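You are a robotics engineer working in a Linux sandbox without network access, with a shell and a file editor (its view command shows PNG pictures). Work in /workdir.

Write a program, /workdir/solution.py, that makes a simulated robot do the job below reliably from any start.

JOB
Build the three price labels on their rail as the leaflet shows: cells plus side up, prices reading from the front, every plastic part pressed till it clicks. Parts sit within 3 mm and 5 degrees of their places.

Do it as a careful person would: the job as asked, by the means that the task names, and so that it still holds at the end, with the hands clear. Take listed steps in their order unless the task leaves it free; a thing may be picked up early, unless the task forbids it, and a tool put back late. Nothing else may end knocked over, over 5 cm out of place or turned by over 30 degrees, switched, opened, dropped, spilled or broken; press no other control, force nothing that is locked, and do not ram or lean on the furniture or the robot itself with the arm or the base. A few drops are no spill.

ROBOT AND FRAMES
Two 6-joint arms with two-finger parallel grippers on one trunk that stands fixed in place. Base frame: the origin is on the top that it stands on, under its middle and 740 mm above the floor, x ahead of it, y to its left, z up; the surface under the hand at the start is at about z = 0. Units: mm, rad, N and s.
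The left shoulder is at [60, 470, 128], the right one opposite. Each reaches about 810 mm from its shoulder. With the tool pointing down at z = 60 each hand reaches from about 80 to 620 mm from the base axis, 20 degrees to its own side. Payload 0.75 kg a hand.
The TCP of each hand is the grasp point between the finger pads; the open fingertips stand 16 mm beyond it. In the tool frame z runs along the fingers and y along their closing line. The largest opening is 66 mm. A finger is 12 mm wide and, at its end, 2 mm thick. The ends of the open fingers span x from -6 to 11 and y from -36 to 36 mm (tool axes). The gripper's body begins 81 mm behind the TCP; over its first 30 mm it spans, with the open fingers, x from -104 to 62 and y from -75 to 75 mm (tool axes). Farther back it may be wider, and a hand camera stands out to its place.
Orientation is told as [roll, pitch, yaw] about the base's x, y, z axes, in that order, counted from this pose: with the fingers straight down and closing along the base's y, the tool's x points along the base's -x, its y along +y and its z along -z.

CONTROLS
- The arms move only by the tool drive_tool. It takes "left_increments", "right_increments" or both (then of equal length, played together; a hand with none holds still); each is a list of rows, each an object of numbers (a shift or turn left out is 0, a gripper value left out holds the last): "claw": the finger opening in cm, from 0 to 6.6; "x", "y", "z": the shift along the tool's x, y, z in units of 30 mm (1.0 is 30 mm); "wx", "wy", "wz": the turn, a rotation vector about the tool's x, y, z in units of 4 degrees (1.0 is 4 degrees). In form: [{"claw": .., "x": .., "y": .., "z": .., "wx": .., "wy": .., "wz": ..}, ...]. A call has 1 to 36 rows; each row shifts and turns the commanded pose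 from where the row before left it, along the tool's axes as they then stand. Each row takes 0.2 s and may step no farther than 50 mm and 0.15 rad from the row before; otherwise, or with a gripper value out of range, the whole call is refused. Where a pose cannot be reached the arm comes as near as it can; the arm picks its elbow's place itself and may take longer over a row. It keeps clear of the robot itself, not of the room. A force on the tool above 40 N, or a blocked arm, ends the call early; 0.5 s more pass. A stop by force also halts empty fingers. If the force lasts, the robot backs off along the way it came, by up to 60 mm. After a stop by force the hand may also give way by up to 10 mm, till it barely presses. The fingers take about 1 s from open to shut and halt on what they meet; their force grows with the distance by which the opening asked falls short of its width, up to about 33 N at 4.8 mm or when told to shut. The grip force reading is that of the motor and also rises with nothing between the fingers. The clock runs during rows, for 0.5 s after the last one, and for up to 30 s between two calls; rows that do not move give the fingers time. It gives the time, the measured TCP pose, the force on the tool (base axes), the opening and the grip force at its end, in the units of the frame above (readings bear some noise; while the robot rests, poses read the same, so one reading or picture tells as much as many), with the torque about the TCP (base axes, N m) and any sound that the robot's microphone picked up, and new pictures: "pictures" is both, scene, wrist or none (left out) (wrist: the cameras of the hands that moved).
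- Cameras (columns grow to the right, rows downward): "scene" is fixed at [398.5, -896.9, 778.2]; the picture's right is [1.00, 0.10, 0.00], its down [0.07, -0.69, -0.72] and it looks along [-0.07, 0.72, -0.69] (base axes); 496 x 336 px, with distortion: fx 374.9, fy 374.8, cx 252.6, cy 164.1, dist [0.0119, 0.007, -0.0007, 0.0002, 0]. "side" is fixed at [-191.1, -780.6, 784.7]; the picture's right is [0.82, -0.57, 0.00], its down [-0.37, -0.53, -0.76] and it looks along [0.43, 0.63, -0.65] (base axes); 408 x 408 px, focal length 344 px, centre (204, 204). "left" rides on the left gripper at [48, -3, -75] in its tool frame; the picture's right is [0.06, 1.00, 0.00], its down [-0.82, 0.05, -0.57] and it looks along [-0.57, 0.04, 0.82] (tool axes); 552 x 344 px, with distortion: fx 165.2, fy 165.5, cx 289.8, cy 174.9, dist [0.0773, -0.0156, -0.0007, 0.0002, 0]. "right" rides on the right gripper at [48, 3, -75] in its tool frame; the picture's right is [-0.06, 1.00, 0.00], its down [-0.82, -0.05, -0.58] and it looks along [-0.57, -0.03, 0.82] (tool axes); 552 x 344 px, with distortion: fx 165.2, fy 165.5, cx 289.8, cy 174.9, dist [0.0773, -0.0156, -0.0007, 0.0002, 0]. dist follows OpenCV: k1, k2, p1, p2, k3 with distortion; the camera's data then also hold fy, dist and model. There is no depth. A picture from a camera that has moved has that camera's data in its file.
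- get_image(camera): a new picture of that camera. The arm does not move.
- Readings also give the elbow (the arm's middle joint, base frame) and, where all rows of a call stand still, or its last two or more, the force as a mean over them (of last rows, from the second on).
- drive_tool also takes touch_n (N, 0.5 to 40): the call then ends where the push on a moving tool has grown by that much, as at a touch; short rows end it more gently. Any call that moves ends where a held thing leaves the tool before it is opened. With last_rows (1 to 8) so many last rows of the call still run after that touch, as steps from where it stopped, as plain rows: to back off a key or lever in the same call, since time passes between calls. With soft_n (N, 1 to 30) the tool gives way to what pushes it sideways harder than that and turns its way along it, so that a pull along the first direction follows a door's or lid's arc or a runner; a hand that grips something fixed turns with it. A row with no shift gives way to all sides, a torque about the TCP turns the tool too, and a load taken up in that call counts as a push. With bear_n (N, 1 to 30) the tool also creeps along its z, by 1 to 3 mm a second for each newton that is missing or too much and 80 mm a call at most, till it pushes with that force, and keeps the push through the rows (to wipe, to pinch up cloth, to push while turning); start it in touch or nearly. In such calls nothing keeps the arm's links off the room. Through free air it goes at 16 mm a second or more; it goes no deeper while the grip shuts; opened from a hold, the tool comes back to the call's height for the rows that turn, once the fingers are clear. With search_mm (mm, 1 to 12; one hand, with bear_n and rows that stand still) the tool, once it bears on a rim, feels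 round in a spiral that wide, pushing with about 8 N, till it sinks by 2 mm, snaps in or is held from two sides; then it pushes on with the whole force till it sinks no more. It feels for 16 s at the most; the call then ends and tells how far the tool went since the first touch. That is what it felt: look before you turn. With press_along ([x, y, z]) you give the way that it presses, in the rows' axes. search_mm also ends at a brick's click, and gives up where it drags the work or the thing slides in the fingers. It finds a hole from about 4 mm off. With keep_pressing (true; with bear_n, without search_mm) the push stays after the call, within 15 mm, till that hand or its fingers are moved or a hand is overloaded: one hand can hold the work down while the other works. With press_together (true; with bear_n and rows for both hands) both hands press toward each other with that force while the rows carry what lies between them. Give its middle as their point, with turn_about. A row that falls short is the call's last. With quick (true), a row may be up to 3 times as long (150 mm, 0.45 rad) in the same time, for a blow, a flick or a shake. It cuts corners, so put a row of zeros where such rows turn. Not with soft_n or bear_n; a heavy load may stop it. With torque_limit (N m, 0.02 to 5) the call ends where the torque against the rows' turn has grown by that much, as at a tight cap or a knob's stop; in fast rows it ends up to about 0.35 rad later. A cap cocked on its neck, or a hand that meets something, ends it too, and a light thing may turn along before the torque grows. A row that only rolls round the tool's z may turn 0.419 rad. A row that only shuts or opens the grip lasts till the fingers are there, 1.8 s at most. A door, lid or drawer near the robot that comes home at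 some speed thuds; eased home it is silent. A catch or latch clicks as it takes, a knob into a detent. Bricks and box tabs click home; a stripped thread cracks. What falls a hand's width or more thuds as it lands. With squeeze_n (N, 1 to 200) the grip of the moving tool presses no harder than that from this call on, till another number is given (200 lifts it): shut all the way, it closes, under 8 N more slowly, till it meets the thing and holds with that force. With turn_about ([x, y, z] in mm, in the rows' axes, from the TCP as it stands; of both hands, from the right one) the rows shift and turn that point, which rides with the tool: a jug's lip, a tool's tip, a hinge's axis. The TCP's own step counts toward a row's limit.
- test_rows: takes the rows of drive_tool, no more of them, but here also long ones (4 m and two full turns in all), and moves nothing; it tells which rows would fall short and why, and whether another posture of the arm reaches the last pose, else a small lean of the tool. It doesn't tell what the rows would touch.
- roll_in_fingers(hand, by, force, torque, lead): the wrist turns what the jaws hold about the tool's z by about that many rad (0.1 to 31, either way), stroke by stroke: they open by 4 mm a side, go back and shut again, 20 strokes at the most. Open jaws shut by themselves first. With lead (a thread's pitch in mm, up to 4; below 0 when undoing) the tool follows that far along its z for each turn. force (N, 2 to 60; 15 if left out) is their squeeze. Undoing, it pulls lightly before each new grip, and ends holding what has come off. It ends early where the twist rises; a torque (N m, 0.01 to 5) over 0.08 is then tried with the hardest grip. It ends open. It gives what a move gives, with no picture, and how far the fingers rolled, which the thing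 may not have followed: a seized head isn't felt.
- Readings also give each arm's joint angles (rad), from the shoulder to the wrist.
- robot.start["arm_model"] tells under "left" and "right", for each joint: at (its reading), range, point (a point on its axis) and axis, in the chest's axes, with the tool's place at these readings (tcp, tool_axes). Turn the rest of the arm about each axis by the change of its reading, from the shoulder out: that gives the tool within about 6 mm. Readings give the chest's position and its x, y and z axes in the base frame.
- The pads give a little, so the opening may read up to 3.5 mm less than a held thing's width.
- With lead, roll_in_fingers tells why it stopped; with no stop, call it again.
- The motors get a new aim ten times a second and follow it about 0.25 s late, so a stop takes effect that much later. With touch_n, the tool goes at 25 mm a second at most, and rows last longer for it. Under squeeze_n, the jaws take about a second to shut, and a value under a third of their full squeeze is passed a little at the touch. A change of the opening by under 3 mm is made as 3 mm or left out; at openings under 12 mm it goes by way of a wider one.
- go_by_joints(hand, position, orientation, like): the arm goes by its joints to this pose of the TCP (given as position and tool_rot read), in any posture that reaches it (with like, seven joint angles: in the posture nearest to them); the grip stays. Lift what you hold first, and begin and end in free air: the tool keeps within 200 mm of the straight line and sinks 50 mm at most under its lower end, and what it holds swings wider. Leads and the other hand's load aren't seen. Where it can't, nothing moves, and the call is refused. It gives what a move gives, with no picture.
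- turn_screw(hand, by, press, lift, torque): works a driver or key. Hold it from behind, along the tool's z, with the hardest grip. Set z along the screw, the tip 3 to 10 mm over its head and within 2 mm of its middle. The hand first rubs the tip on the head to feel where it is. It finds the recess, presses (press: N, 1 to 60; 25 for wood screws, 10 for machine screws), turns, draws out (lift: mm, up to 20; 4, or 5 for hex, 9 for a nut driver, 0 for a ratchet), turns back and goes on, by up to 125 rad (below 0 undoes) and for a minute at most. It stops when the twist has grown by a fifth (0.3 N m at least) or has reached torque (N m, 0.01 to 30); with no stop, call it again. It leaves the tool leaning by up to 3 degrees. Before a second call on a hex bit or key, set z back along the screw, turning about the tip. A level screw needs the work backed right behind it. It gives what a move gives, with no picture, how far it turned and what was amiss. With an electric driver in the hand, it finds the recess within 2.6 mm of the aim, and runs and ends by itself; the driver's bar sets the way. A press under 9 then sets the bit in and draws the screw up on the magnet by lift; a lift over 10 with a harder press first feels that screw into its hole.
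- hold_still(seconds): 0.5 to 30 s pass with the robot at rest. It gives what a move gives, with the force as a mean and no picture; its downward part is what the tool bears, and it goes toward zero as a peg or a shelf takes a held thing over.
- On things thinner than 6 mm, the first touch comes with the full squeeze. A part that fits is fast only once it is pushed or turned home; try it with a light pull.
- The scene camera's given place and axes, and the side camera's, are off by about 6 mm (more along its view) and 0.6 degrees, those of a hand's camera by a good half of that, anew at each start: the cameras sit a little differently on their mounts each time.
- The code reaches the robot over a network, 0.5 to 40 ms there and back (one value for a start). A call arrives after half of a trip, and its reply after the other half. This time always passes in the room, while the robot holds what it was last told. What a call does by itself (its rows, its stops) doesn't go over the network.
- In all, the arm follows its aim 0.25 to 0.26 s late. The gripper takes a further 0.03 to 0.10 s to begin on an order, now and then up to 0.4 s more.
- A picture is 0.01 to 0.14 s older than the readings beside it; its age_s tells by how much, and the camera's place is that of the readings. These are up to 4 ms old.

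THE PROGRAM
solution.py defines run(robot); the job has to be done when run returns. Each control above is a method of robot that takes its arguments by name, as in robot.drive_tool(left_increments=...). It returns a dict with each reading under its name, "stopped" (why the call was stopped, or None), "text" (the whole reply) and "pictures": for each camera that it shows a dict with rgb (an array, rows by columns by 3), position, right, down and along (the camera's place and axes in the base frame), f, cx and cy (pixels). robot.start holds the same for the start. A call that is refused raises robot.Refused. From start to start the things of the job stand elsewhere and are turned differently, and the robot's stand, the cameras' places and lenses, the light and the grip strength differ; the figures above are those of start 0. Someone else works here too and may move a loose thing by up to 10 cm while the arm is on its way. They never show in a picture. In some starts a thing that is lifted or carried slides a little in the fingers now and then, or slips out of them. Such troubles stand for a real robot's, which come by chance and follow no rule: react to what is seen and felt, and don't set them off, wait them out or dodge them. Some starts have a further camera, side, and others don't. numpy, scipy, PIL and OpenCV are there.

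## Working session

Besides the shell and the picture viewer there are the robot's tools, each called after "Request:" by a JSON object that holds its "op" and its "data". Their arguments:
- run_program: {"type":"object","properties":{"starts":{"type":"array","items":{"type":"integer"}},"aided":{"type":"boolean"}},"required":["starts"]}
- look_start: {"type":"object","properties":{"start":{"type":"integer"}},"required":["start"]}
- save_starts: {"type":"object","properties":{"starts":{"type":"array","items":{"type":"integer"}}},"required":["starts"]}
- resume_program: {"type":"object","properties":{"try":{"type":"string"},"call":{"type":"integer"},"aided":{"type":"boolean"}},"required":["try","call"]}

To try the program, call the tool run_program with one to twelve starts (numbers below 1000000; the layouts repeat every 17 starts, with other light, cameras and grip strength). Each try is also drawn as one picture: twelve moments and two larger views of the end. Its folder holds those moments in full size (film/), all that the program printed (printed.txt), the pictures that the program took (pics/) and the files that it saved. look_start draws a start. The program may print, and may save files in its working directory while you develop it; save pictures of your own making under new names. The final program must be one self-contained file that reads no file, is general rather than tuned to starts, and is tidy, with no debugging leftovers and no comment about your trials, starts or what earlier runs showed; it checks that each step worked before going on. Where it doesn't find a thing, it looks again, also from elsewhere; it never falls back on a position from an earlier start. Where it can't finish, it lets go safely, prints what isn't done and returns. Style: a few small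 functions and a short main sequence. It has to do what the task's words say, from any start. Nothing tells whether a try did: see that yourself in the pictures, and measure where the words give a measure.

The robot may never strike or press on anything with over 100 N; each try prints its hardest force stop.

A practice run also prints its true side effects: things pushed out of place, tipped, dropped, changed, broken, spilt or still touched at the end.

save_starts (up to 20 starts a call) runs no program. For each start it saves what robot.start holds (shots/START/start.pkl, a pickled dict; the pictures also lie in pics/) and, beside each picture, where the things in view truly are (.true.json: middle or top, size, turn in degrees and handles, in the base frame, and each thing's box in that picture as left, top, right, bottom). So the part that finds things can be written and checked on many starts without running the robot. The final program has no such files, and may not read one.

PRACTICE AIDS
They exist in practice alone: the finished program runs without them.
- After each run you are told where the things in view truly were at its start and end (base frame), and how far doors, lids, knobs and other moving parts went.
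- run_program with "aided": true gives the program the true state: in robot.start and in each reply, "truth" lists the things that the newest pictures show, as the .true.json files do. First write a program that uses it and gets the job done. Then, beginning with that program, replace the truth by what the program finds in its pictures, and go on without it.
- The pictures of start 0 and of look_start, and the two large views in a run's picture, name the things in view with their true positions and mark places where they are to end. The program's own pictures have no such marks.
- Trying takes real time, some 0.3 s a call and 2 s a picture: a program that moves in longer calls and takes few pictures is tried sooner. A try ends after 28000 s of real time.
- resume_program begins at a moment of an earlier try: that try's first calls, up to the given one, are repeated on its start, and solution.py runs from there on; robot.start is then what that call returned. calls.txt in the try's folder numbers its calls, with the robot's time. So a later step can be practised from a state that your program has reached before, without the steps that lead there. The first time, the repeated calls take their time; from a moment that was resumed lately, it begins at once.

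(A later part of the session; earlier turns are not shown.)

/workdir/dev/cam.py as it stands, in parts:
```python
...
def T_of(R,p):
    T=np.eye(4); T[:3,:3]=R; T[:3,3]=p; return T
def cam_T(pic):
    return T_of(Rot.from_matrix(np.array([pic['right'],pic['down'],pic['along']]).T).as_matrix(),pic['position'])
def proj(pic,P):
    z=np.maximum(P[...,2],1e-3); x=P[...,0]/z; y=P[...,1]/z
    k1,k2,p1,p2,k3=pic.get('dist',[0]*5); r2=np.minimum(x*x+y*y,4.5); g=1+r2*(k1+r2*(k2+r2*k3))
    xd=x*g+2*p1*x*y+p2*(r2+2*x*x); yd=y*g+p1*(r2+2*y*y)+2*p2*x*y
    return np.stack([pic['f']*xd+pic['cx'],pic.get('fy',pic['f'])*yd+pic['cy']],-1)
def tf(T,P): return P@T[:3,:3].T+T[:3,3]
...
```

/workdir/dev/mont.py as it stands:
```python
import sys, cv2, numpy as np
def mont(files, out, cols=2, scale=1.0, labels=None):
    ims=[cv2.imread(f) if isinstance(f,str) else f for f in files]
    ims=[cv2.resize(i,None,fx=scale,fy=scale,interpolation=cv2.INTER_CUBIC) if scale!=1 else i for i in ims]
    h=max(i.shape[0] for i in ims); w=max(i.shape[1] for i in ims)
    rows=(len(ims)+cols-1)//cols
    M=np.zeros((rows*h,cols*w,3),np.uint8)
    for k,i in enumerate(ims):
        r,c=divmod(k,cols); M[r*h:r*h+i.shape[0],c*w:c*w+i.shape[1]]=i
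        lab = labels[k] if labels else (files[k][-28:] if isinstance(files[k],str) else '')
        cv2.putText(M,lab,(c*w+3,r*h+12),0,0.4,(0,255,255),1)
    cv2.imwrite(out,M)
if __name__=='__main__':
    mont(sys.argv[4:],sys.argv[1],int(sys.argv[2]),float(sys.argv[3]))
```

View /workdir/v/a.png

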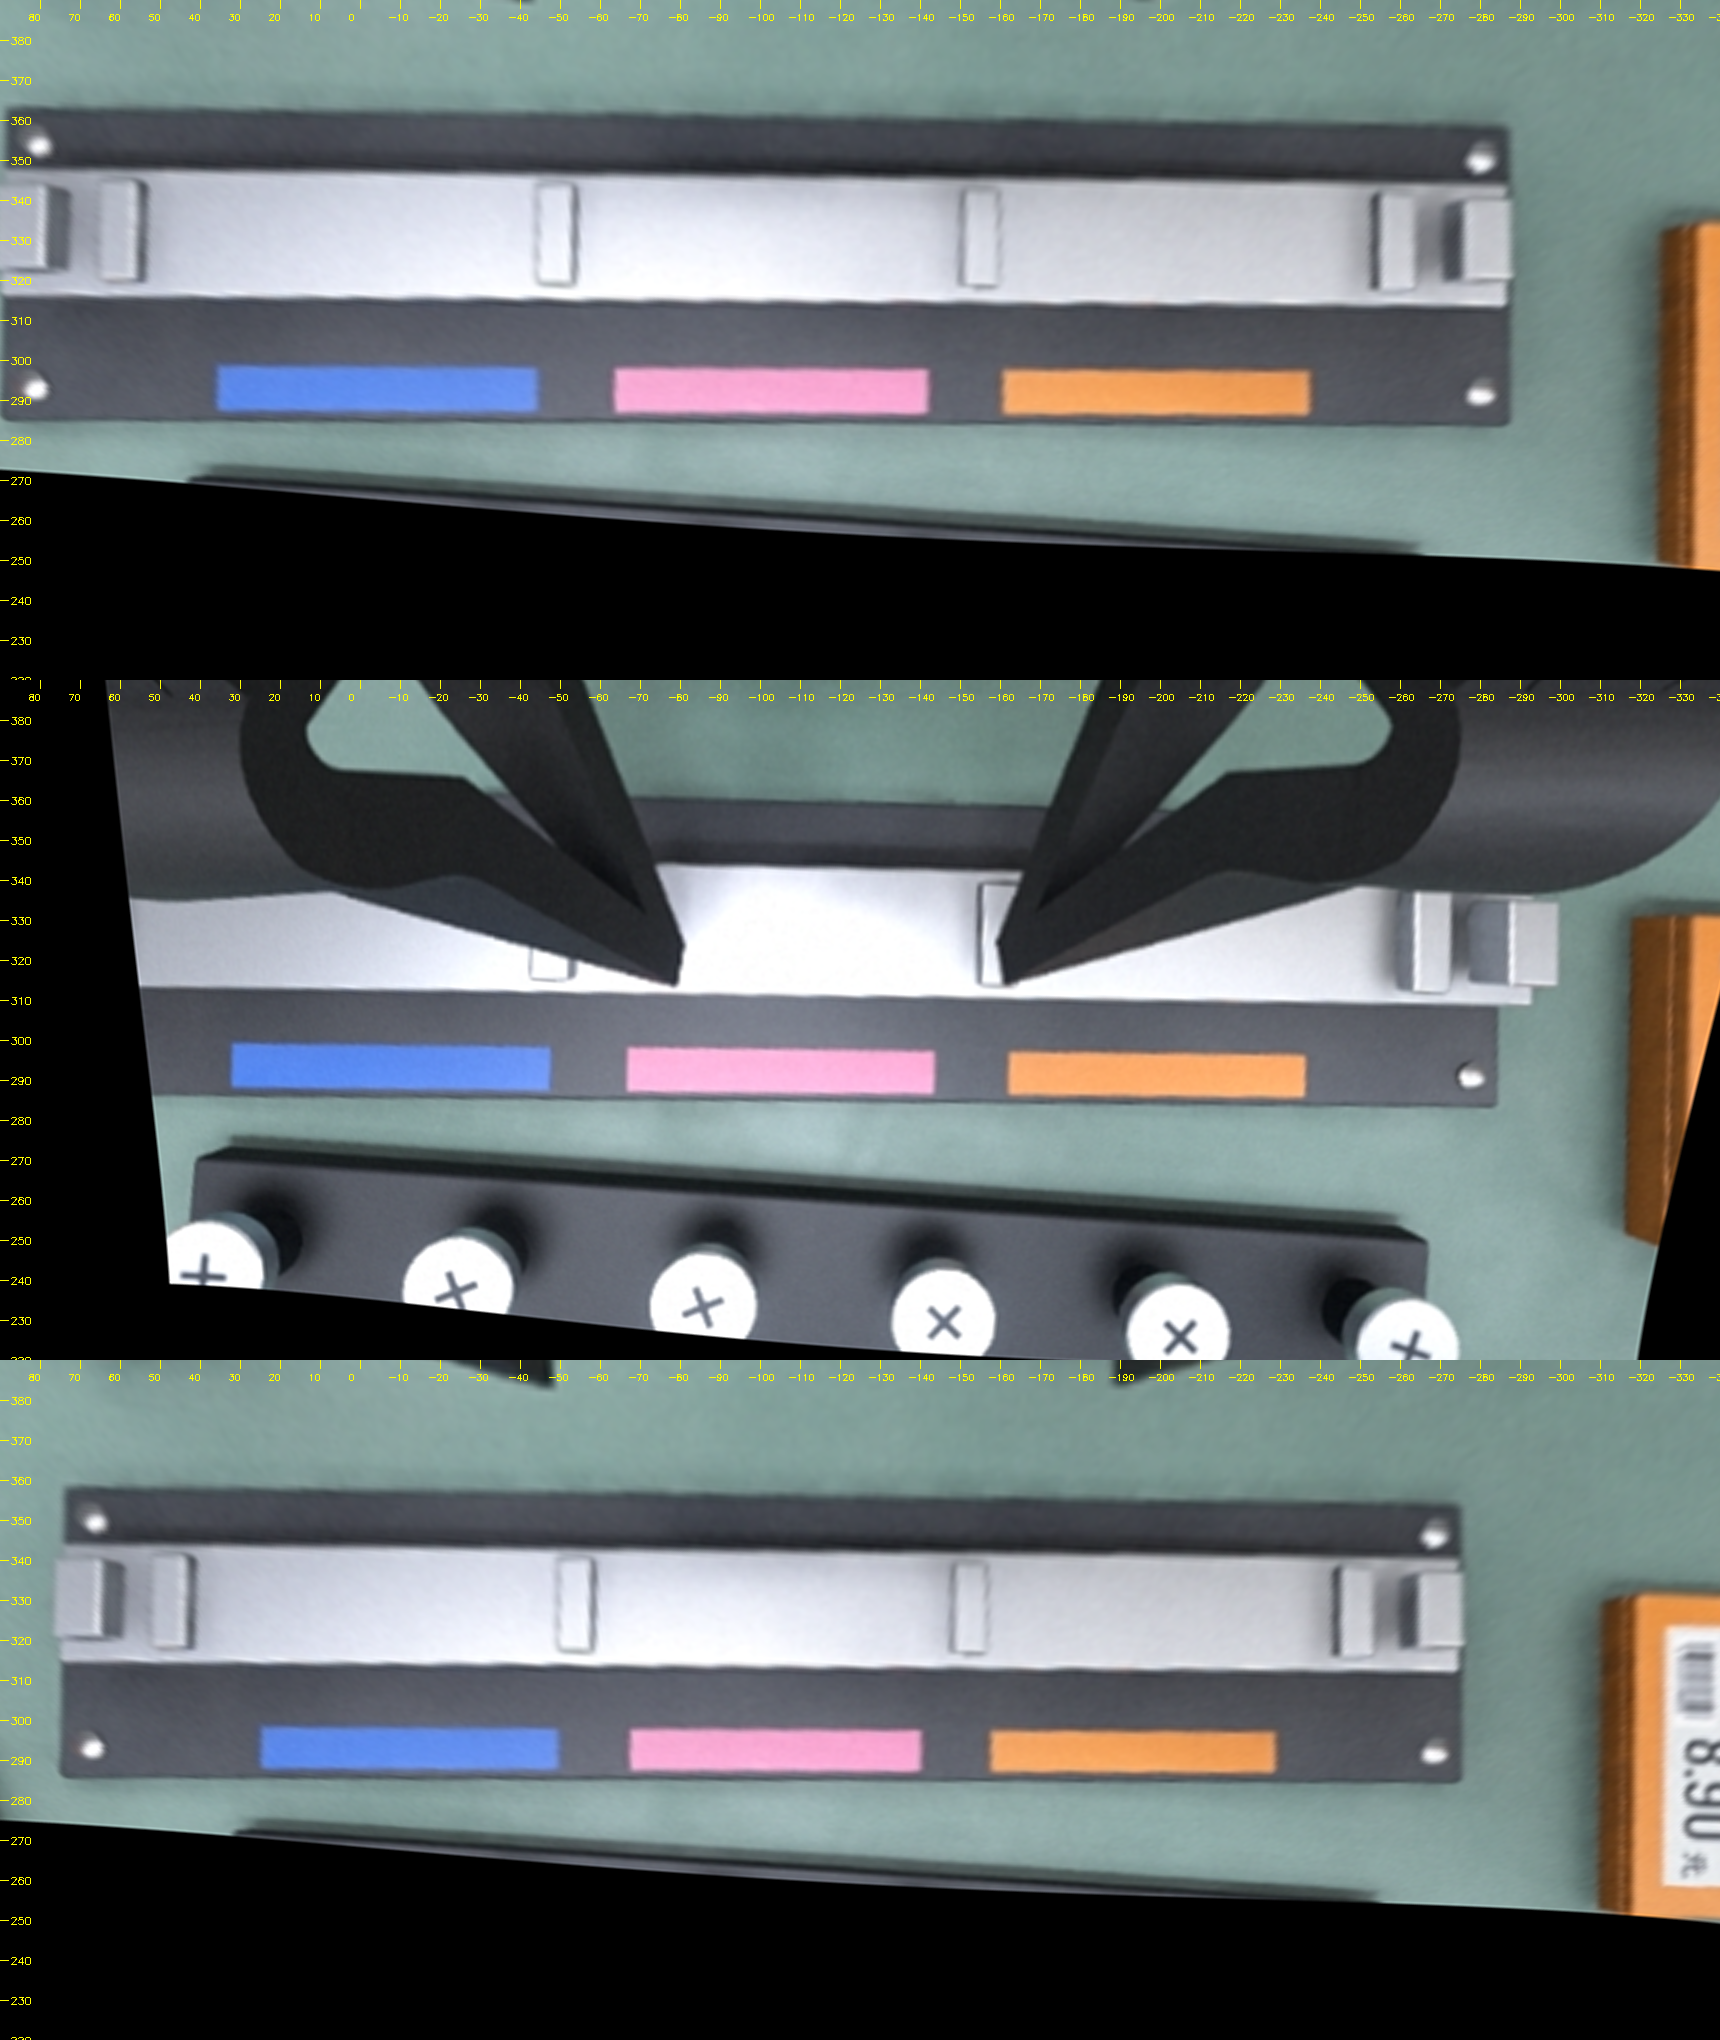

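```bash
cd /workdir; cat > dev/fit.py <<'E'
import numpy as np, cv2, pickle
from cam import *
from scipy.optimize import least_squares
from scipy.sparse import lil_matrix
def se3(v): return T_of(cv2.Rodrigues(np.asarray(v[3:],float))[0],v[:3])
def box(cx,cy,sx,sy,z0,z1): return np.array([[cx-sx/2,cy-sy/2,z0],[cx+sx/2,cy+sy/2,z1]],float)
def box_edges(b,n,top=True,vert=True,bottom=True):
    """samples: points, tangents; n = counts along x,y,z"""
    P=[];Tn=[]
    for ax in range(3):
        if ax==2 and not vert: continue
        o=[a for a in range(3) if a!=ax]
        for i in (0,1):
            for j in (0,1):
                if ax<2 and ((j==0 and not bottom) or (j==1 and not top)): continue
                t=(np.arange(n[ax])+1)/(n[ax]+1)
                p=np.zeros((n[ax],3)); p[:,ax]=b[0,ax]+t*(b[1,ax]-b[0,ax]); p[:,o[0]]=b[i,o[0]]; p[:,o[1]]=b[j,o[1]]
                P.append(p); Tn.append(np.tile(np.eye(3)[ax],(n[ax],1)))
    return np.vstack(P),np.vstack(Tn)
def rect_edges(cx,cy,sx,sy,z,n): return box_edges(box(cx,cy,sx,sy,z,z),(*n,0),vert=False,bottom=False)
def circ(cx,cy,r,z,n,a0=0,a1=2*np.pi):
    a=a0+(np.arange(n)+.5)/n*(a1-a0)
    return np.c_[cx+r*np.cos(a),cy+r*np.sin(a),np.full(n,z)],np.c_[-np.sin(a),np.cos(a),np.zeros(n)]
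def cat(l): return np.vstack([a for a,b in l]),np.vstack([b for a,b in l])
def hidden(P,eye,boxes,eps=0.05):
    d=eye-P; d[np.abs(d)<1e-9]=1e-9; h=np.zeros(len(P),bool)
    for b in boxes:
        t0=(b[0]+eps-P)/d; t1=(b[1]-eps-P)/d
        lo=np.minimum(t0,t1).max(1); hi=np.maximum(t0,t1).min(1)
        h|=(lo<hi)&(hi>0)&(lo<1)
    return h
def search(img,uv,nrm,reach,thr=4):
    s=np.arange(-reach-1,reach+1.01,0.5); tg=np.c_[-nrm[:,1],nrm[:,0]]
    prof=0
    for k in (-1,0,1):
        q=(uv[:,None]+s[None,:,None]*nrm[:,None]+k*tg[:,None]).astype(np.float32)
        prof=prof+cv2.remap(img,q[...,0],q[...,1],cv2.INTER_CUBIC,borderMode=cv2.BORDER_REPLICATE)/3
    g=np.linalg.norm(prof[:,2:]-prof[:,:-2],axis=2); s=s[1:-1]
    pk=(g[:,1:-1]>=g[:,:-2])&(g[:,1:-1]>g[:,2:])&(g[:,1:-1]>thr)
    sc=np.where(pk,np.sqrt(g[:,1:-1])*np.exp(-0.5*(s[1:-1]/(reach*0.7))**2),0)
    i=sc.argmax(1)+1; r=np.arange(len(uv)); a,b,c=g[r,i-1],g[r,i],g[r,i+1]
    return s[i]+0.25*(a-c)/np.minimum(a-2*b+c,-1e-6), np.where(sc.max(1)>0,b,0)
def match(pic,Tco,P,Tn,boxes,reach,mask=None):
    """Tco: object in camera"""
    eye=np.linalg.inv(Tco)[:3,3]; Pc=tf(Tco,P); uv=proj(pic,Pc); t=proj(pic,tf(Tco,P+0.1*Tn))-uv
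    L=np.linalg.norm(t,axis=1); t/=L[:,None]+1e-12; nrm=np.c_[-t[:,1],t[:,0]]
    H,W=pic['rgb'].shape[:2]
    ok=(Pc[:,2]>10)&(uv[:,0]>3)&(uv[:,0]<W-4)&(uv[:,1]>3)&(uv[:,1]<H-4)&~hidden(P,eye,boxes)&(L>0.02)&((Pc[:,0]**2+Pc[:,1]**2)<4.2*Pc[:,2]**2)
    if mask is not None: ok[ok]=~mask[uv[ok,1].round().astype(int),uv[ok,0].round().astype(int)]
    idx=np.nonzero(ok)[0]
    if len(idx)==0: return idx,uv[idx],nrm[idx],np.zeros(0)
    off,g=search(pic['rgb'].astype(np.float32),uv[idx],nrm[idx],reach); k=g>0
    return idx[k],(uv[idx]+off[:,None]*nrm[idx])[k],nrm[idx][k],g[k]
def fit_pose(pic,Tco,P,Tn,boxes,reaches,mask=None):
    for reach in reaches:
        idx,q,n,g=match(pic,Tco,P,Tn,boxes,reach,mask)
        if len(idx)<10: return Tco,0,9
        c=P[idx].mean(0); C=T_of(np.eye(3),c); Ci=T_of(np.eye(3),-c)
        f=lambda v: np.r_[((proj(pic,tf(Tco@C@se3(v)@Ci,P[idx]))-q)*n).sum(1)*np.minimum(g/20,1)**.5,v[:3]/10,v[3:]/0.1]
        r=least_squares(f,np.zeros(6),loss='cauchy',f_scale=max(0.3,reach/5),x_scale=[1,1,1,.01,.01,.01]); Tco=Tco@C@se3(r.x)@Ci
    e=np.abs(r.fun[:-6]); return Tco,(e<0.7).sum(),np.median(e)
def draw(pic,items,scale=2,flip=True):
    im=cv2.resize(np.ascontiguousarray(pic['rgb'][...,::-1]),None,fx=scale,fy=scale,interpolation=cv2.INTER_CUBIC)
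    for Tco,P,boxes,col in items:
        Pc=tf(Tco,P); ok=(Pc[:,2]>10)&~hidden(P,np.linalg.inv(Tco)[:3,3],boxes)
        for u in (proj(pic,Pc[ok])+.5)*scale-.5:
            if abs(u).max()<5000: cv2.circle(im,(int(u[0]*16),int(u[1]*16)),10,col,-1,cv2.LINE_AA,4)
    return im[::-1,::-1].copy() if flip else im
E
cat > dev/railfit.py <<'E'
import sys; sys.path.insert(0,'/workdir/dev')
from fit import *
from mont import mont
st,L=pickle.load(open('runs/004_start0/log.pkl','rb'))
pics=[r['pictures'][s] for s,r in L]
masks={}
for side in ('left','right'):
    mx=np.percentile([r['pictures'][s]['rgb'].max(2) for s,r in L if s==side],95,axis=0)
    masks[side]=cv2.dilate((mx<105).astype(np.uint8),np.ones((7,7),np.uint8))>0
D=dict(px=-7.,pw=78.,pl=384.,ph=3.,bl=360.,bw=30.,bh=20.,sx=-35.,sw=11.,sl=80.,dw=24.,dl=8.,dh=24.,qy=168.,qw=20.,ql=12.,qh=29.,pitch=100.,dp=100.)
def model(D):
    d=type('d',(),D)
    plate=box(d.px,0,d.pw,d.pl,0,d.ph); bar=box(0,0,d.bw,d.bl,d.ph,d.bh)
    divs=[box(0,k*d.dp,d.dw,d.dl,d.bh,d.dh) for k in (-1.5,-.5,.5,1.5)]; posts=[box(0,k*d.qy,d.qw,d.ql,d.bh,d.qh) for k in (-1,1)]
    E=[box_edges(plate,(14,70,0),vert=False),box_edges(bar,(6,70,3),bottom=False)]+[rect_edges(d.sx,k*d.pitch,d.sw,d.sl,d.ph,(4,20)) for k in (-1,0,1)]
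    E+=[box_edges(b,(8,2,0),vert=False) for b in divs]+[box_edges(b,(7,4,2)) for b in posts]
    return *cat(E),[plate,bar]+divs+posts
if __name__=='__main__':
    Tw=se3([329,-103,-2,0,0,0.008])
    use=[0,1,2,3,5,6,7,8,9,10,11,12,17,18,19,21,22,25,30,32,33,34,35]
    P,Tn,B=model(D); Ts={}
    for i in use:
        T=np.linalg.inv(cam_T(pics[i]))@Tw; best=None
        for k in range(12):
            rg=np.random.default_rng(k)
            T0=se3(np.r_[rg.normal(0,4,3),rg.normal(0,0.03,3)]*(k>0))@T
            r=fit_pose(pics[i],T0,P,Tn,B,(12,8,5,3,2),masks[L[i][0]])
            if best is None or r[1]>best[1]: best=r
        Ts[i]=best[0]; print(i,best[1:],flush=True)
    pickle.dump(Ts,open('dev/Ts.pkl','wb'))
    mont([draw(pics[i],[(Ts[i],P,B,(0,0,255))],1) for i in use],'v/a.png',4,0.9,labels=[str(i) for i in use])
E
time python3 dev/railfit.py
```

```text
0 (np.int64(396), np.float64(0.36094886586869496))
1 (np.int64(426), np.float64(0.25676425510513967))
2 (np.int64(319), np.float64(0.15413437688722953))
3 (np.int64(248), np.float64(0.202469684803884))
5 (np.int64(284), np.float64(0.383298926416615))
6 (np.int64(276), np.float64(0.2855436964434097))
7 (np.int64(212), np.float64(0.3691888365343466))
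8 (np.int64(331), np.float64(0.1969896309841805))
9 (np.int64(400), np.float64(0.30727180321218817))
10 (np.int64(241), np.float64(0.32748487775925067))
11 (np.int64(169), np.float64(0.4165709681212137))
12 (np.int64(246), np.float64(0.21369865113129588))
17 (np.int64(182), np.float64(0.36679345336432767))
18 (np.int64(145), np.float64(0.2576381218808481))
19 (np.int64(387), np.float64(0.3013136582168411))
21 (np.int64(182), np.float64(0.26354883510913285))
22 (np.int64(177), np.float64(0.21490022789228094))
25 (np.int64(398), np.float64(0.32945659951771955))
30 (np.int64(475), np.float64(0.30822182426935285))
32 (np.int64(148), np.float64(0.3741064121385345))
33 (np.int64(389), np.float64(0.3718462091453215))
34 (np.int64(258), np.float64(0.33032289886565613))
35 (np.int64(220), np.float64(0.2180956339090231))
real	0m21.720s
user	0m21.550s
sys	0m0.148s
```

View /workdir/v/a.png

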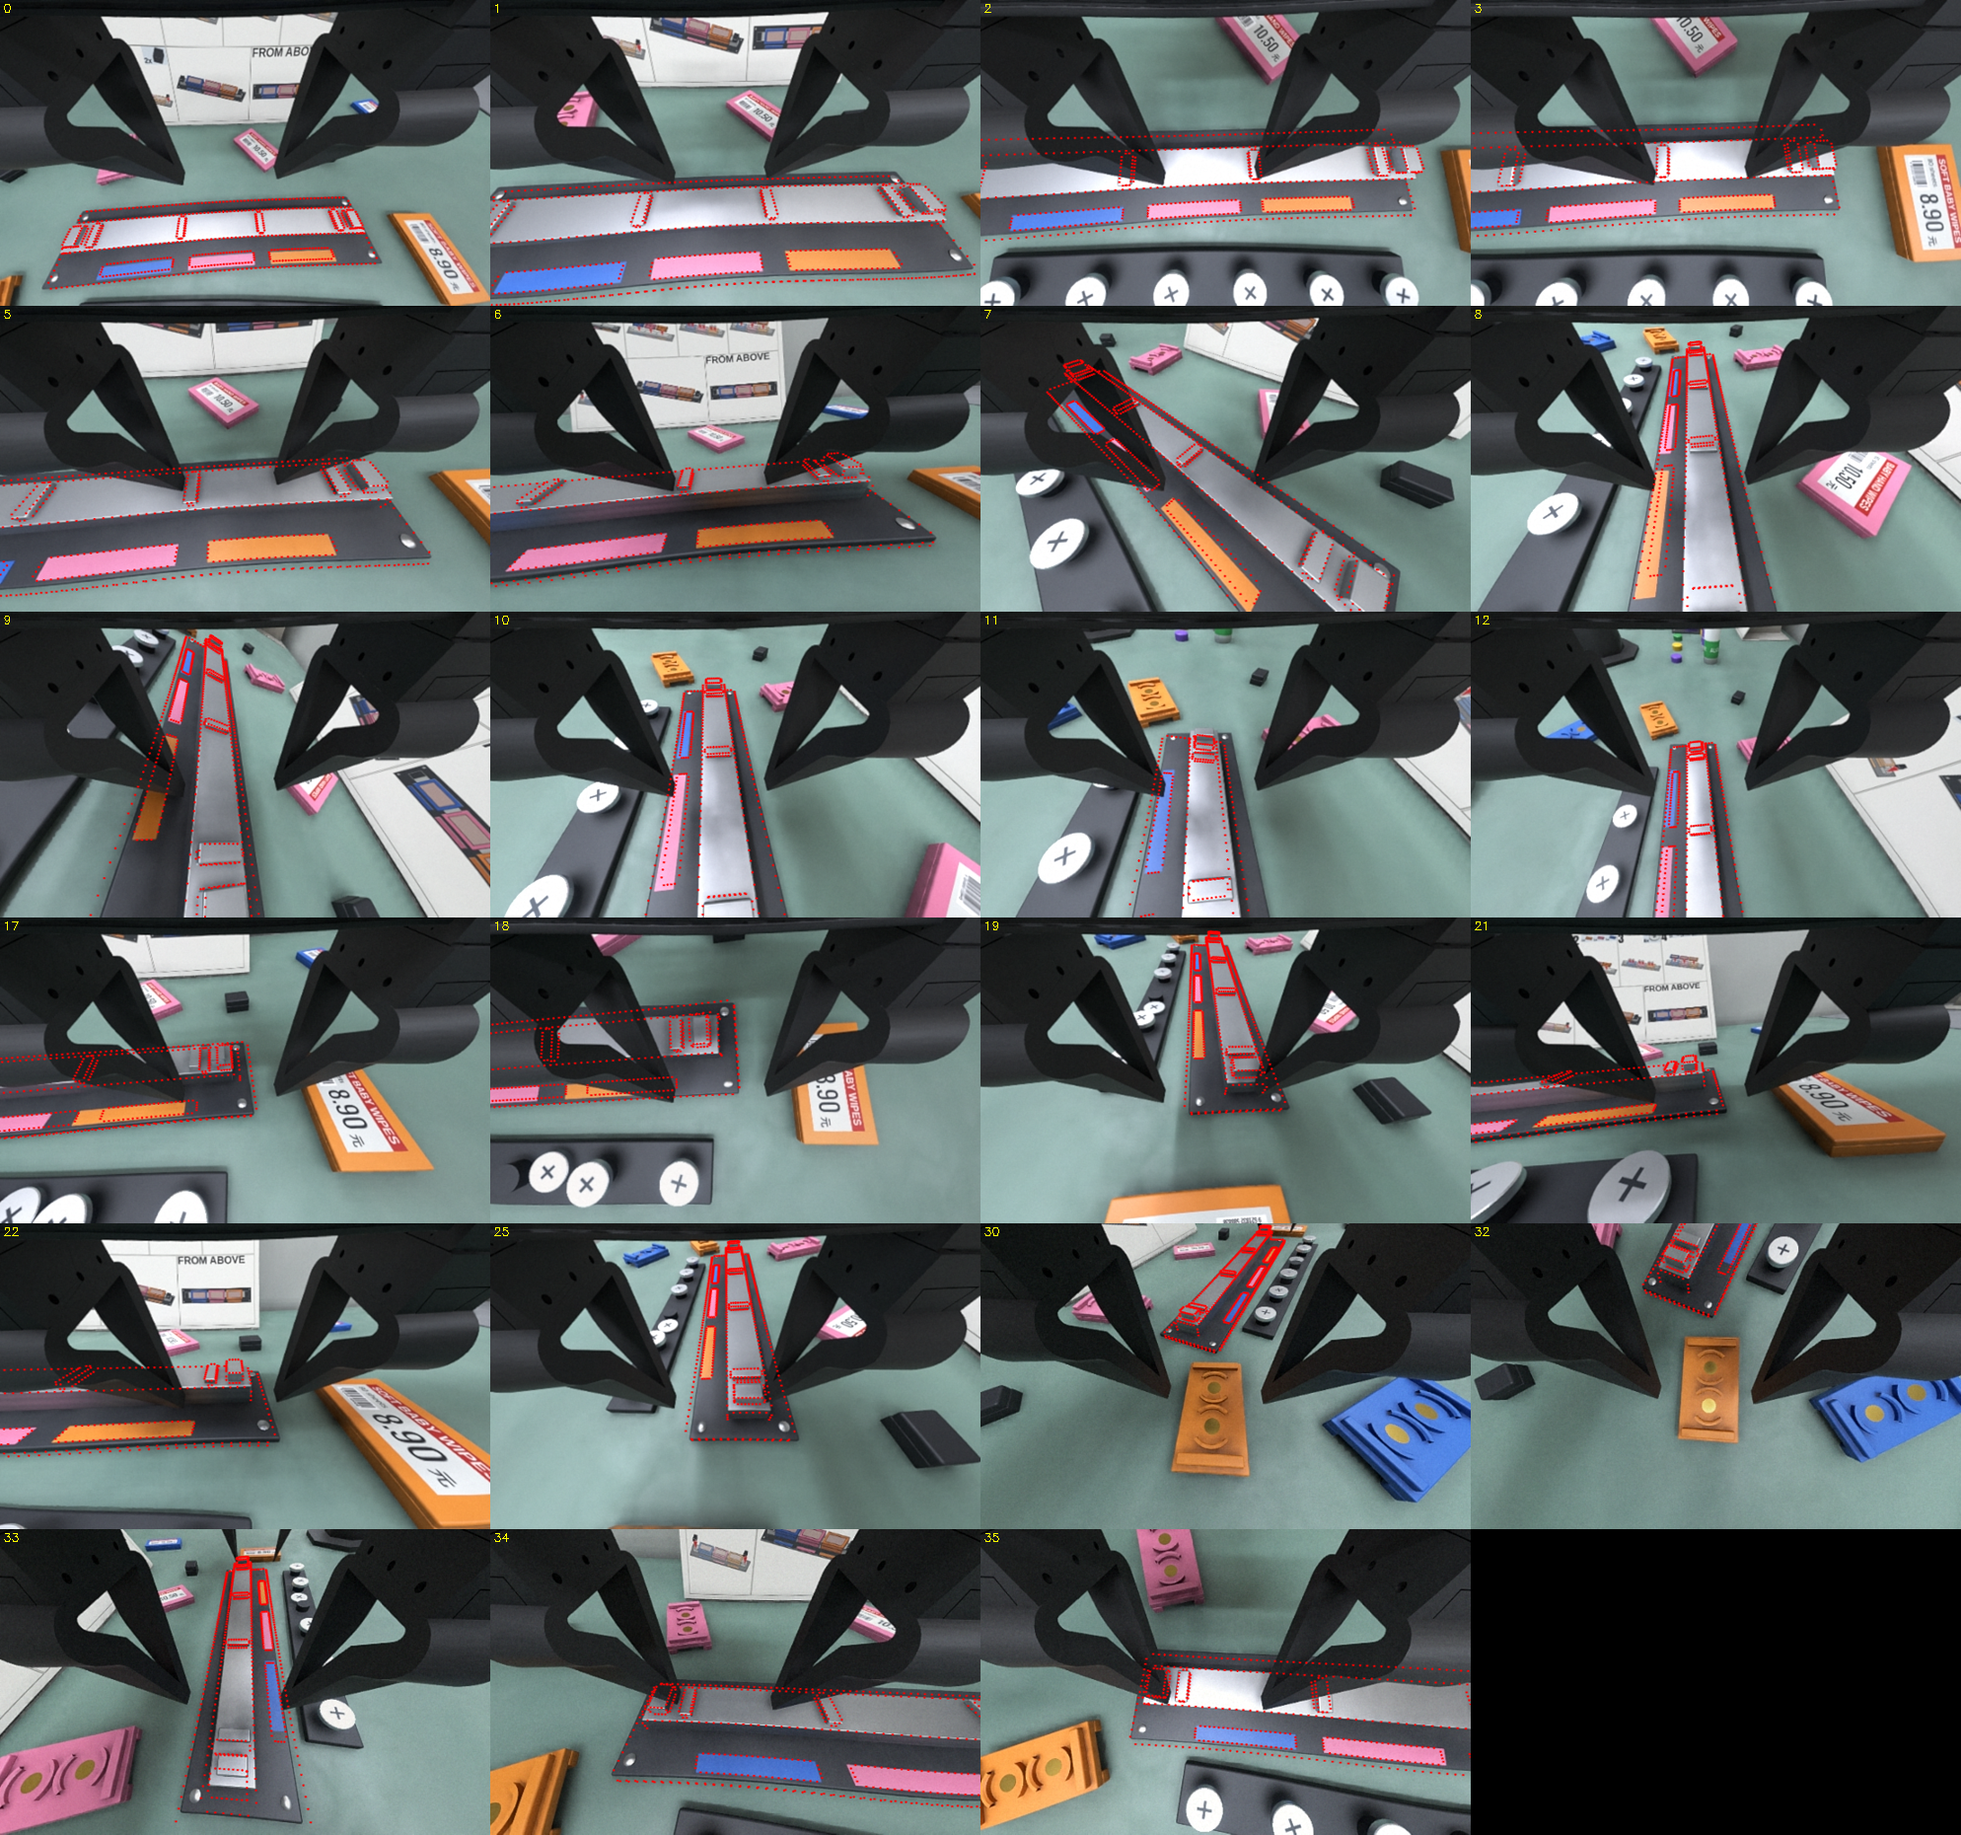

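```bash
cd /workdir; cat >> dev/fit.py <<'E'
def joint(model,D,free,obs,Ts,reaches,verbose=True):
    """obs: key->(pic,mask). Gauss-Newton over dims and poses"""
    keys=list(Ts); nd=len(free)
    for reach in reaches:
        P,Tn,B=model(D); M={k:match(obs[k][0],Ts[k],P,Tn,B,reach,obs[k][1]) for k in keys}
        for it in range(4):
            P=model(D)[0]; dP=[(model({**D,f:D[f]+1e-3})[0]-P)/1e-3 for f in free]
            N=nd+6*len(keys); A=np.eye(N)*1e-3; A[:nd,:nd]+=np.eye(nd)*0.3; b=np.zeros(N); es=[]
            for j,k in enumerate(keys):
                idx,q,n,g=M[k]; pic=obs[k][0]; T=Ts[k]
                f=lambda X:((proj(pic,tf(T,X))-q)*n).sum(1)
                X=P[idx]; e=f(X); G=np.stack([(f(X+1e-3*a)-e)/1e-3 for a in np.eye(3)],1)
                J=np.c_[np.stack([(G*d[idx]).sum(1) for d in dP],1),G,np.cross(X,G)]
                w=np.minimum(g/20,1)/(1+(e/max(0.3,reach/5))**2); ii=np.r_[:nd,nd+6*j:nd+6*j+6]
                A[np.ix_(ii,ii)]+=J.T@(J*w[:,None]); b[ii]-=J.T@(w*e); es.append(np.abs(e))
            x=np.linalg.solve(A,b)
            for i,f in enumerate(free): D[f]+=x[i]
            for j,k in enumerate(keys): Ts[k]=Ts[k]@se3(x[nd+6*j:nd+6*j+6])
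        if verbose: print(reach,np.median(np.concatenate(es)).round(3),{k:round(float(v),1) for k,v in D.items()},flush=True)
    return {k:(np.median(e),(e<.7).mean()) for k,e in zip(keys,es)}
E
cat > dev/r2.py <<'E'
from railfit import *
Ts0=pickle.load(open('dev/Ts.pkl','rb'))
obs={i:(pics[i],masks[L[i][0]]) for i in Ts0}
Ts={i:Ts0[i] for i in (0,1,2,3,5,6,34,35,9,30,25,21,22)}
D.update(px=-5,pw=76)
free=[k for k in D if k!='pitch']
joint(model,D,free,obs,Ts,(8,8,6,6,5,4,3,3,2))
P,Tn,B=model(D)
for i in Ts0:
    j=min([k for k in Ts if L[k][0]==L[i][0]],key=lambda k:np.linalg.norm(pics[k]['position']-pics[i]['position'])+100*np.linalg.norm(pics[k]['right']-pics[i]['right'])+1e3*(k==i))
    T=np.linalg.inv(cam_T(pics[i]))@cam_T(pics[j])@Ts[j]; best=None
    for k in range(12):
        rg=np.random.default_rng(k)
        T0=se3(np.r_[rg.normal(0,3,3),rg.normal(0,0.02,3)]*(k>0))@T
        r=fit_pose(pics[i],T0,P,Tn,B,(10,8,5,3,2),masks[L[i][0]])
        if best is None or r[1]>best[1]: best=r
    Ts0[i]=best[0]
Ts=Ts0
print(joint(model,D,free,obs,Ts,(5,4,3,3,2,2,1.5,1.5)))
pickle.dump((D,Ts),open('dev/Ts2.pkl','wb'))
P,Tn,B=model(D)
for i in Ts:
    W=cam_T(pics[i])@Ts[i]; print(i,L[i][0],W[:3,3].round(1),np.degrees(Rot.from_matrix(W[:3,:3]).as_rotvec()).round(2))
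mont([draw(pics[i],[(Ts[i],P,B,(0,0,255))],2) for i in (7,33,22,10)],'v/a.png',2,0.85,labels='abcd')
E
time python3 dev/r2.py | sed 's/np.float64//g' | cut -c1-330
```

```text
8 0.277 {'px': -5.0, 'pw': 79.2, 'pl': 388.8, 'ph': 3.9, 'bl': 359.4, 'bw': 29.8, 'bh': 20.6, 'sx': -36.3, 'sw': 11.2, 'sl': 80.3, 'dw': 24.5, 'dl': 7.6, 'dh': 24.4, 'qy': 168.9, 'qw': 19.3, 'ql': 11.1, 'qh': 28.5, 'pitch': 100.0, 'dp': 100.1}
8 0.235 {'px': -5.2, 'pw': 79.0, 'pl': 388.4, 'ph': 4.1, 'bl': 359.0, 'bw': 29.6, 'bh': 20.7, 'sx': -36.4, 'sw': 11.2, 'sl': 80.3, 'dw': 25.8, 'dl': 7.5, 'dh': 24.3, 'qy': 168.9, 'qw': 18.8, 'ql': 10.8, 'qh': 28.3, 'pitch': 100.0, 'dp': 100.0}
6 0.197 {'px': -5.2, 'pw': 79.1, 'pl': 388.4, 'ph': 4.1, 'bl': 359.2, 'bw': 29.6, 'bh': 20.7, 'sx': -36.4, 'sw': 11.2, 'sl': 80.3, 'dw': 27.7, 'dl': 7.7, 'dh': 24.3, 'qy': 169.0, 'qw': 18.7, 'ql': 10.8, 'qh': 28.3, 'pitch': 100.0, 'dp': 100.0}
6 0.197 {'px': -5.2, 'pw': 79.0, 'pl': 388.4, 'ph': 4.1, 'bl': 359.3, 'bw': 29.6, 'bh': 20.6, 'sx': -36.3, 'sw': 11.2, 'sl': 80.3, 'dw': 29.2, 'dl': 7.8, 'dh': 24.2, 'qy': 169.0, 'qw': 18.6, 'ql': 10.8, 'qh': 28.2, 'pitch': 100.0, 'dp': 100.0}
5 0.188 {'px': -5.2, 'pw': 79.1, 'pl': 388.4, 'ph': 4.1, 'bl': 359.3, 'bw': 29.6, 'bh': 20.6, 'sx': -36.3, 'sw': 11.2, 'sl': 80.3, 'dw': 29.4, 'dl': 7.8, 'dh': 24.2, 'qy': 169.0, 'qw': 18.6, 'ql': 10.8, 'qh': 28.2, 'pitch': 100.0, 'dp': 100.0}
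4 0.181 {'px': -5.2, 'pw': 79.1, 'pl': 388.4, 'ph': 4.1, 'bl': 359.4, 'bw': 29.6, 'bh': 20.6, 'sx': -36.3, 'sw': 11.2, 'sl': 80.3, 'dw': 29.4, 'dl': 7.8, 'dh': 24.2, 'qy': 169.1, 'qw': 18.6, 'ql': 10.9, 'qh': 28.1, 'pitch': 100.0, 'dp': 100.0}
3 0.173 {'px': -5.2, 'pw': 79.1, 'pl': 388.4, 'ph': 4.1, 'bl': 359.5, 'bw': 29.6, 'bh': 20.6, 'sx': -36.4, 'sw': 11.2, 'sl': 80.3, 'dw': 29.5, 'dl': 7.8, 'dh': 24.2, 'qy': 169.1, 'qw': 18.6, 'ql': 10.9, 'qh': 28.1, 'pitch': 100.0, 'dp': 100.0}
3 0.171 {'px': -5.2, 'pw': 79.1, 'pl': 388.5, 'ph': 4.1, 'bl': 359.5, 'bw': 29.6, 'bh': 20.6, 'sx': -36.4, 'sw': 11.2, 'sl': 80.3, 'dw': 29.5, 'dl': 7.9, 'dh': 24.3, 'qy': 169.1, 'qw': 18.6, 'ql': 10.9, 'qh': 28.1, 'pitch': 100.0, 'dp': 100.0}
2 0.161 {'px': -5.2, 'pw': 79.1, 'pl': 388.6, 'ph': 4.2, 'bl': 359.6, 'bw': 29.7, 'bh': 20.7, 'sx': -36.4, 'sw': 11.2, 'sl': 80.3, 'dw': 29.7, 'dl': 7.9, 'dh': 24.4, 'qy': 169.1, 'qw': 18.5, 'ql': 10.9, 'qh': 28.2, 'pitch': 100.0, 'dp': 100.0}
5 0.185 {'px': -5.1, 'pw': 79.1, 'pl': 388.8, 'ph': 4.1, 'bl': 359.5, 'bw': 29.6, 'bh': 20.8, 'sx': -36.3, 'sw': 11.2, 'sl': 80.2, 'dw': 29.3, 'dl': 7.8, 'dh': 24.3, 'qy': 169.0, 'qw': 18.6, 'ql': 10.9, 'qh': 28.3, 'pitch': 100.0, 'dp': 100.0}
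4 0.173 {'px': -5.1, 'pw': 79.2, 'pl': 388.9, 'ph': 4.1, 'bl': 359.6, 'bw': 29.6, 'bh': 20.8, 'sx': -36.3, 'sw': 11.2, 'sl': 80.3, 'dw': 29.3, 'dl': 7.8, 'dh': 24.3, 'qy': 169.0, 'qw': 18.6, 'ql': 10.9, 'qh': 28.3, 'pitch': 100.0, 'dp': 100.0}
3 0.164 {'px': -5.0, 'pw': 79.2, 'pl': 389.0, 'ph': 4.1, 'bl': 359.7, 'bw': 29.7, 'bh': 20.9, 'sx': -36.3, 'sw': 11.2, 'sl': 80.3, 'dw': 29.4, 'dl': 7.8, 'dh': 24.4, 'qy': 169.1, 'qw': 18.6, 'ql': 10.9, 'qh': 28.4, 'pitch': 100.0, 'dp': 100.0}
3 0.163 {'px': -5.0, 'pw': 79.2, 'pl': 388.9, 'ph': 4.1, 'bl': 359.7, 'bw': 29.7, 'bh': 20.9, 'sx': -36.3, 'sw': 11.2, 'sl': 80.3, 'dw': 29.4, 'dl': 7.8, 'dh': 24.4, 'qy': 169.1, 'qw': 18.6, 'ql': 10.9, 'qh': 28.4, 'pitch': 100.0, 'dp': 100.0}
2 0.155 {'px': -5.0, 'pw': 79.3, 'pl': 389.1, 'ph': 4.2, 'bl': 359.8, 'bw': 29.7, 'bh': 21.0, 'sx': -36.3, 'sw': 11.2, 'sl': 80.3, 'dw': 29.6, 'dl': 7.9, 'dh': 24.5, 'qy': 169.1, 'qw': 18.6, 'ql': 10.9, 'qh': 28.5, 'pitch': 100.0, 'dp': 100.0}
2 0.153 {'px': -5.0, 'pw': 79.3, 'pl': 389.1, 'ph': 4.2, 'bl': 359.9, 'bw': 29.7, 'bh': 21.0, 'sx': -36.3, 'sw': 11.2, 'sl': 80.3, 'dw': 29.6, 'dl': 7.9, 'dh': 24.6, 'qy': 169.1, 'qw': 18.6, 'ql': 10.9, 'qh': 28.5, 'pitch': 100.0, 'dp': 100.0}
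1.5 0.148 {'px': -5.0, 'pw': 79.3, 'pl': 389.3, 'ph': 4.3, 'bl': 360.0, 'bw': 29.7, 'bh': 21.1, 'sx': -36.3, 'sw': 11.2, 'sl': 80.3, 'dw': 29.7, 'dl': 7.9, 'dh': 24.7, 'qy': 169.1, 'qw': 18.7, 'ql': 11.0, 'qh': 28.6, 'pitch': 100.0, 'dp': 100.0}
1.5 0.145 {'px': -5.0, 'pw': 79.3, 'pl': 389.3, 'ph': 4.3, 'bl': 360.1, 'bw': 29.7, 'bh': 21.1, 'sx': -36.3, 'sw': 11.2, 'sl': 80.3, 'dw': 29.7, 'dl': 7.9, 'dh': 24.7, 'qy': 169.1, 'qw': 18.7, 'ql': 11.0, 'qh': 28.6, 'pitch': 100.0, 'dp': 100.0}
{0: ((0.13330321358936065), (0.9657853810264385)), 1: ((0.09641298725973832), (0.9386617100371747)), 2: ((0.20138490902069078), (0.937007874015748)), 3: ((0.18135223011928925), (0.9471947194719472)), 5: ((0.13860640000357288), (0.9323308270676691)), 6: ((0.1952482313961757), (0.8898305084745762)), 7: ((0.11389533712720724), (0.9
0 right [ 328.5 -102.6   -7.5] [ 1.47  0.94 -0.27]
1 right [ 329.6 -105.4   -7.4] [ 1.35  1.02 -0.6 ]
2 right [ 327.1 -105.2   -6.9] [ 1.36  0.74 -0.91]
3 right [ 328.4 -105.4   -5.2] [ 1.52  0.42 -1.08]
5 right [ 331.3 -106.1   -5.2] [ 1.38  0.75 -0.83]
6 right [ 332.1 -107.5   -5.8] [ 1.12  0.31 -0.5 ]
7 right [ 329.7 -105.3   -5.3] [ 1.17  0.87 -0.83]
8 right [ 328.1 -105.9   -5.8] [ 1.11  0.42 -0.91]
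9 right [ 329.3 -107.1   -6.2] [ 1.02  1.11 -0.67]
10 right [ 326.7 -105.5   -7.5] [ 1.09  0.73 -0.72]
11 right [ 325.9 -105.2   -9.1] [ 0.9   0.94 -0.49]
12 right [ 325.8 -103.7   -7.8] [ 0.7   0.84 -0.27]
17 right [ 333.4 -106.9   -3.7] [ 1.1   0.63 -1.01]
18 right [ 330.7 -106.2   -4.1] [ 0.89  0.52 -1.25]
19 right [ 330.3 -106.5   -3.6] [ 0.97  0.1  -1.02]
21 right [ 331.7 -108.9   -4.7] [ 1.12  1.12 -0.44]
22 right [ 332.1 -107.4   -1.7] [ 1.58 -1.36 -0.21]
25 right [ 329.5 -105.8   -4.1] [ 1.11  0.04 -1.02]
30 left [ 331.5 -111.5   -5.6] [-0.11  1.8   0.58]
32 left [ 329.8 -108.6   -4.6] [0.07 2.43 0.91]
33 left [ 326.8 -110.    -2.4] [-0.08  2.46  0.26]
34 left [ 332.8 -108.5   -2.5] [-0.07  2.3   0.37]
35 left [ 3.286e+02 -1.084e+02  2.000e-01] [-0.57  2.42 -0.51]
real	0m22.785s
user	0m22.631s
sys	0m0.149s
```

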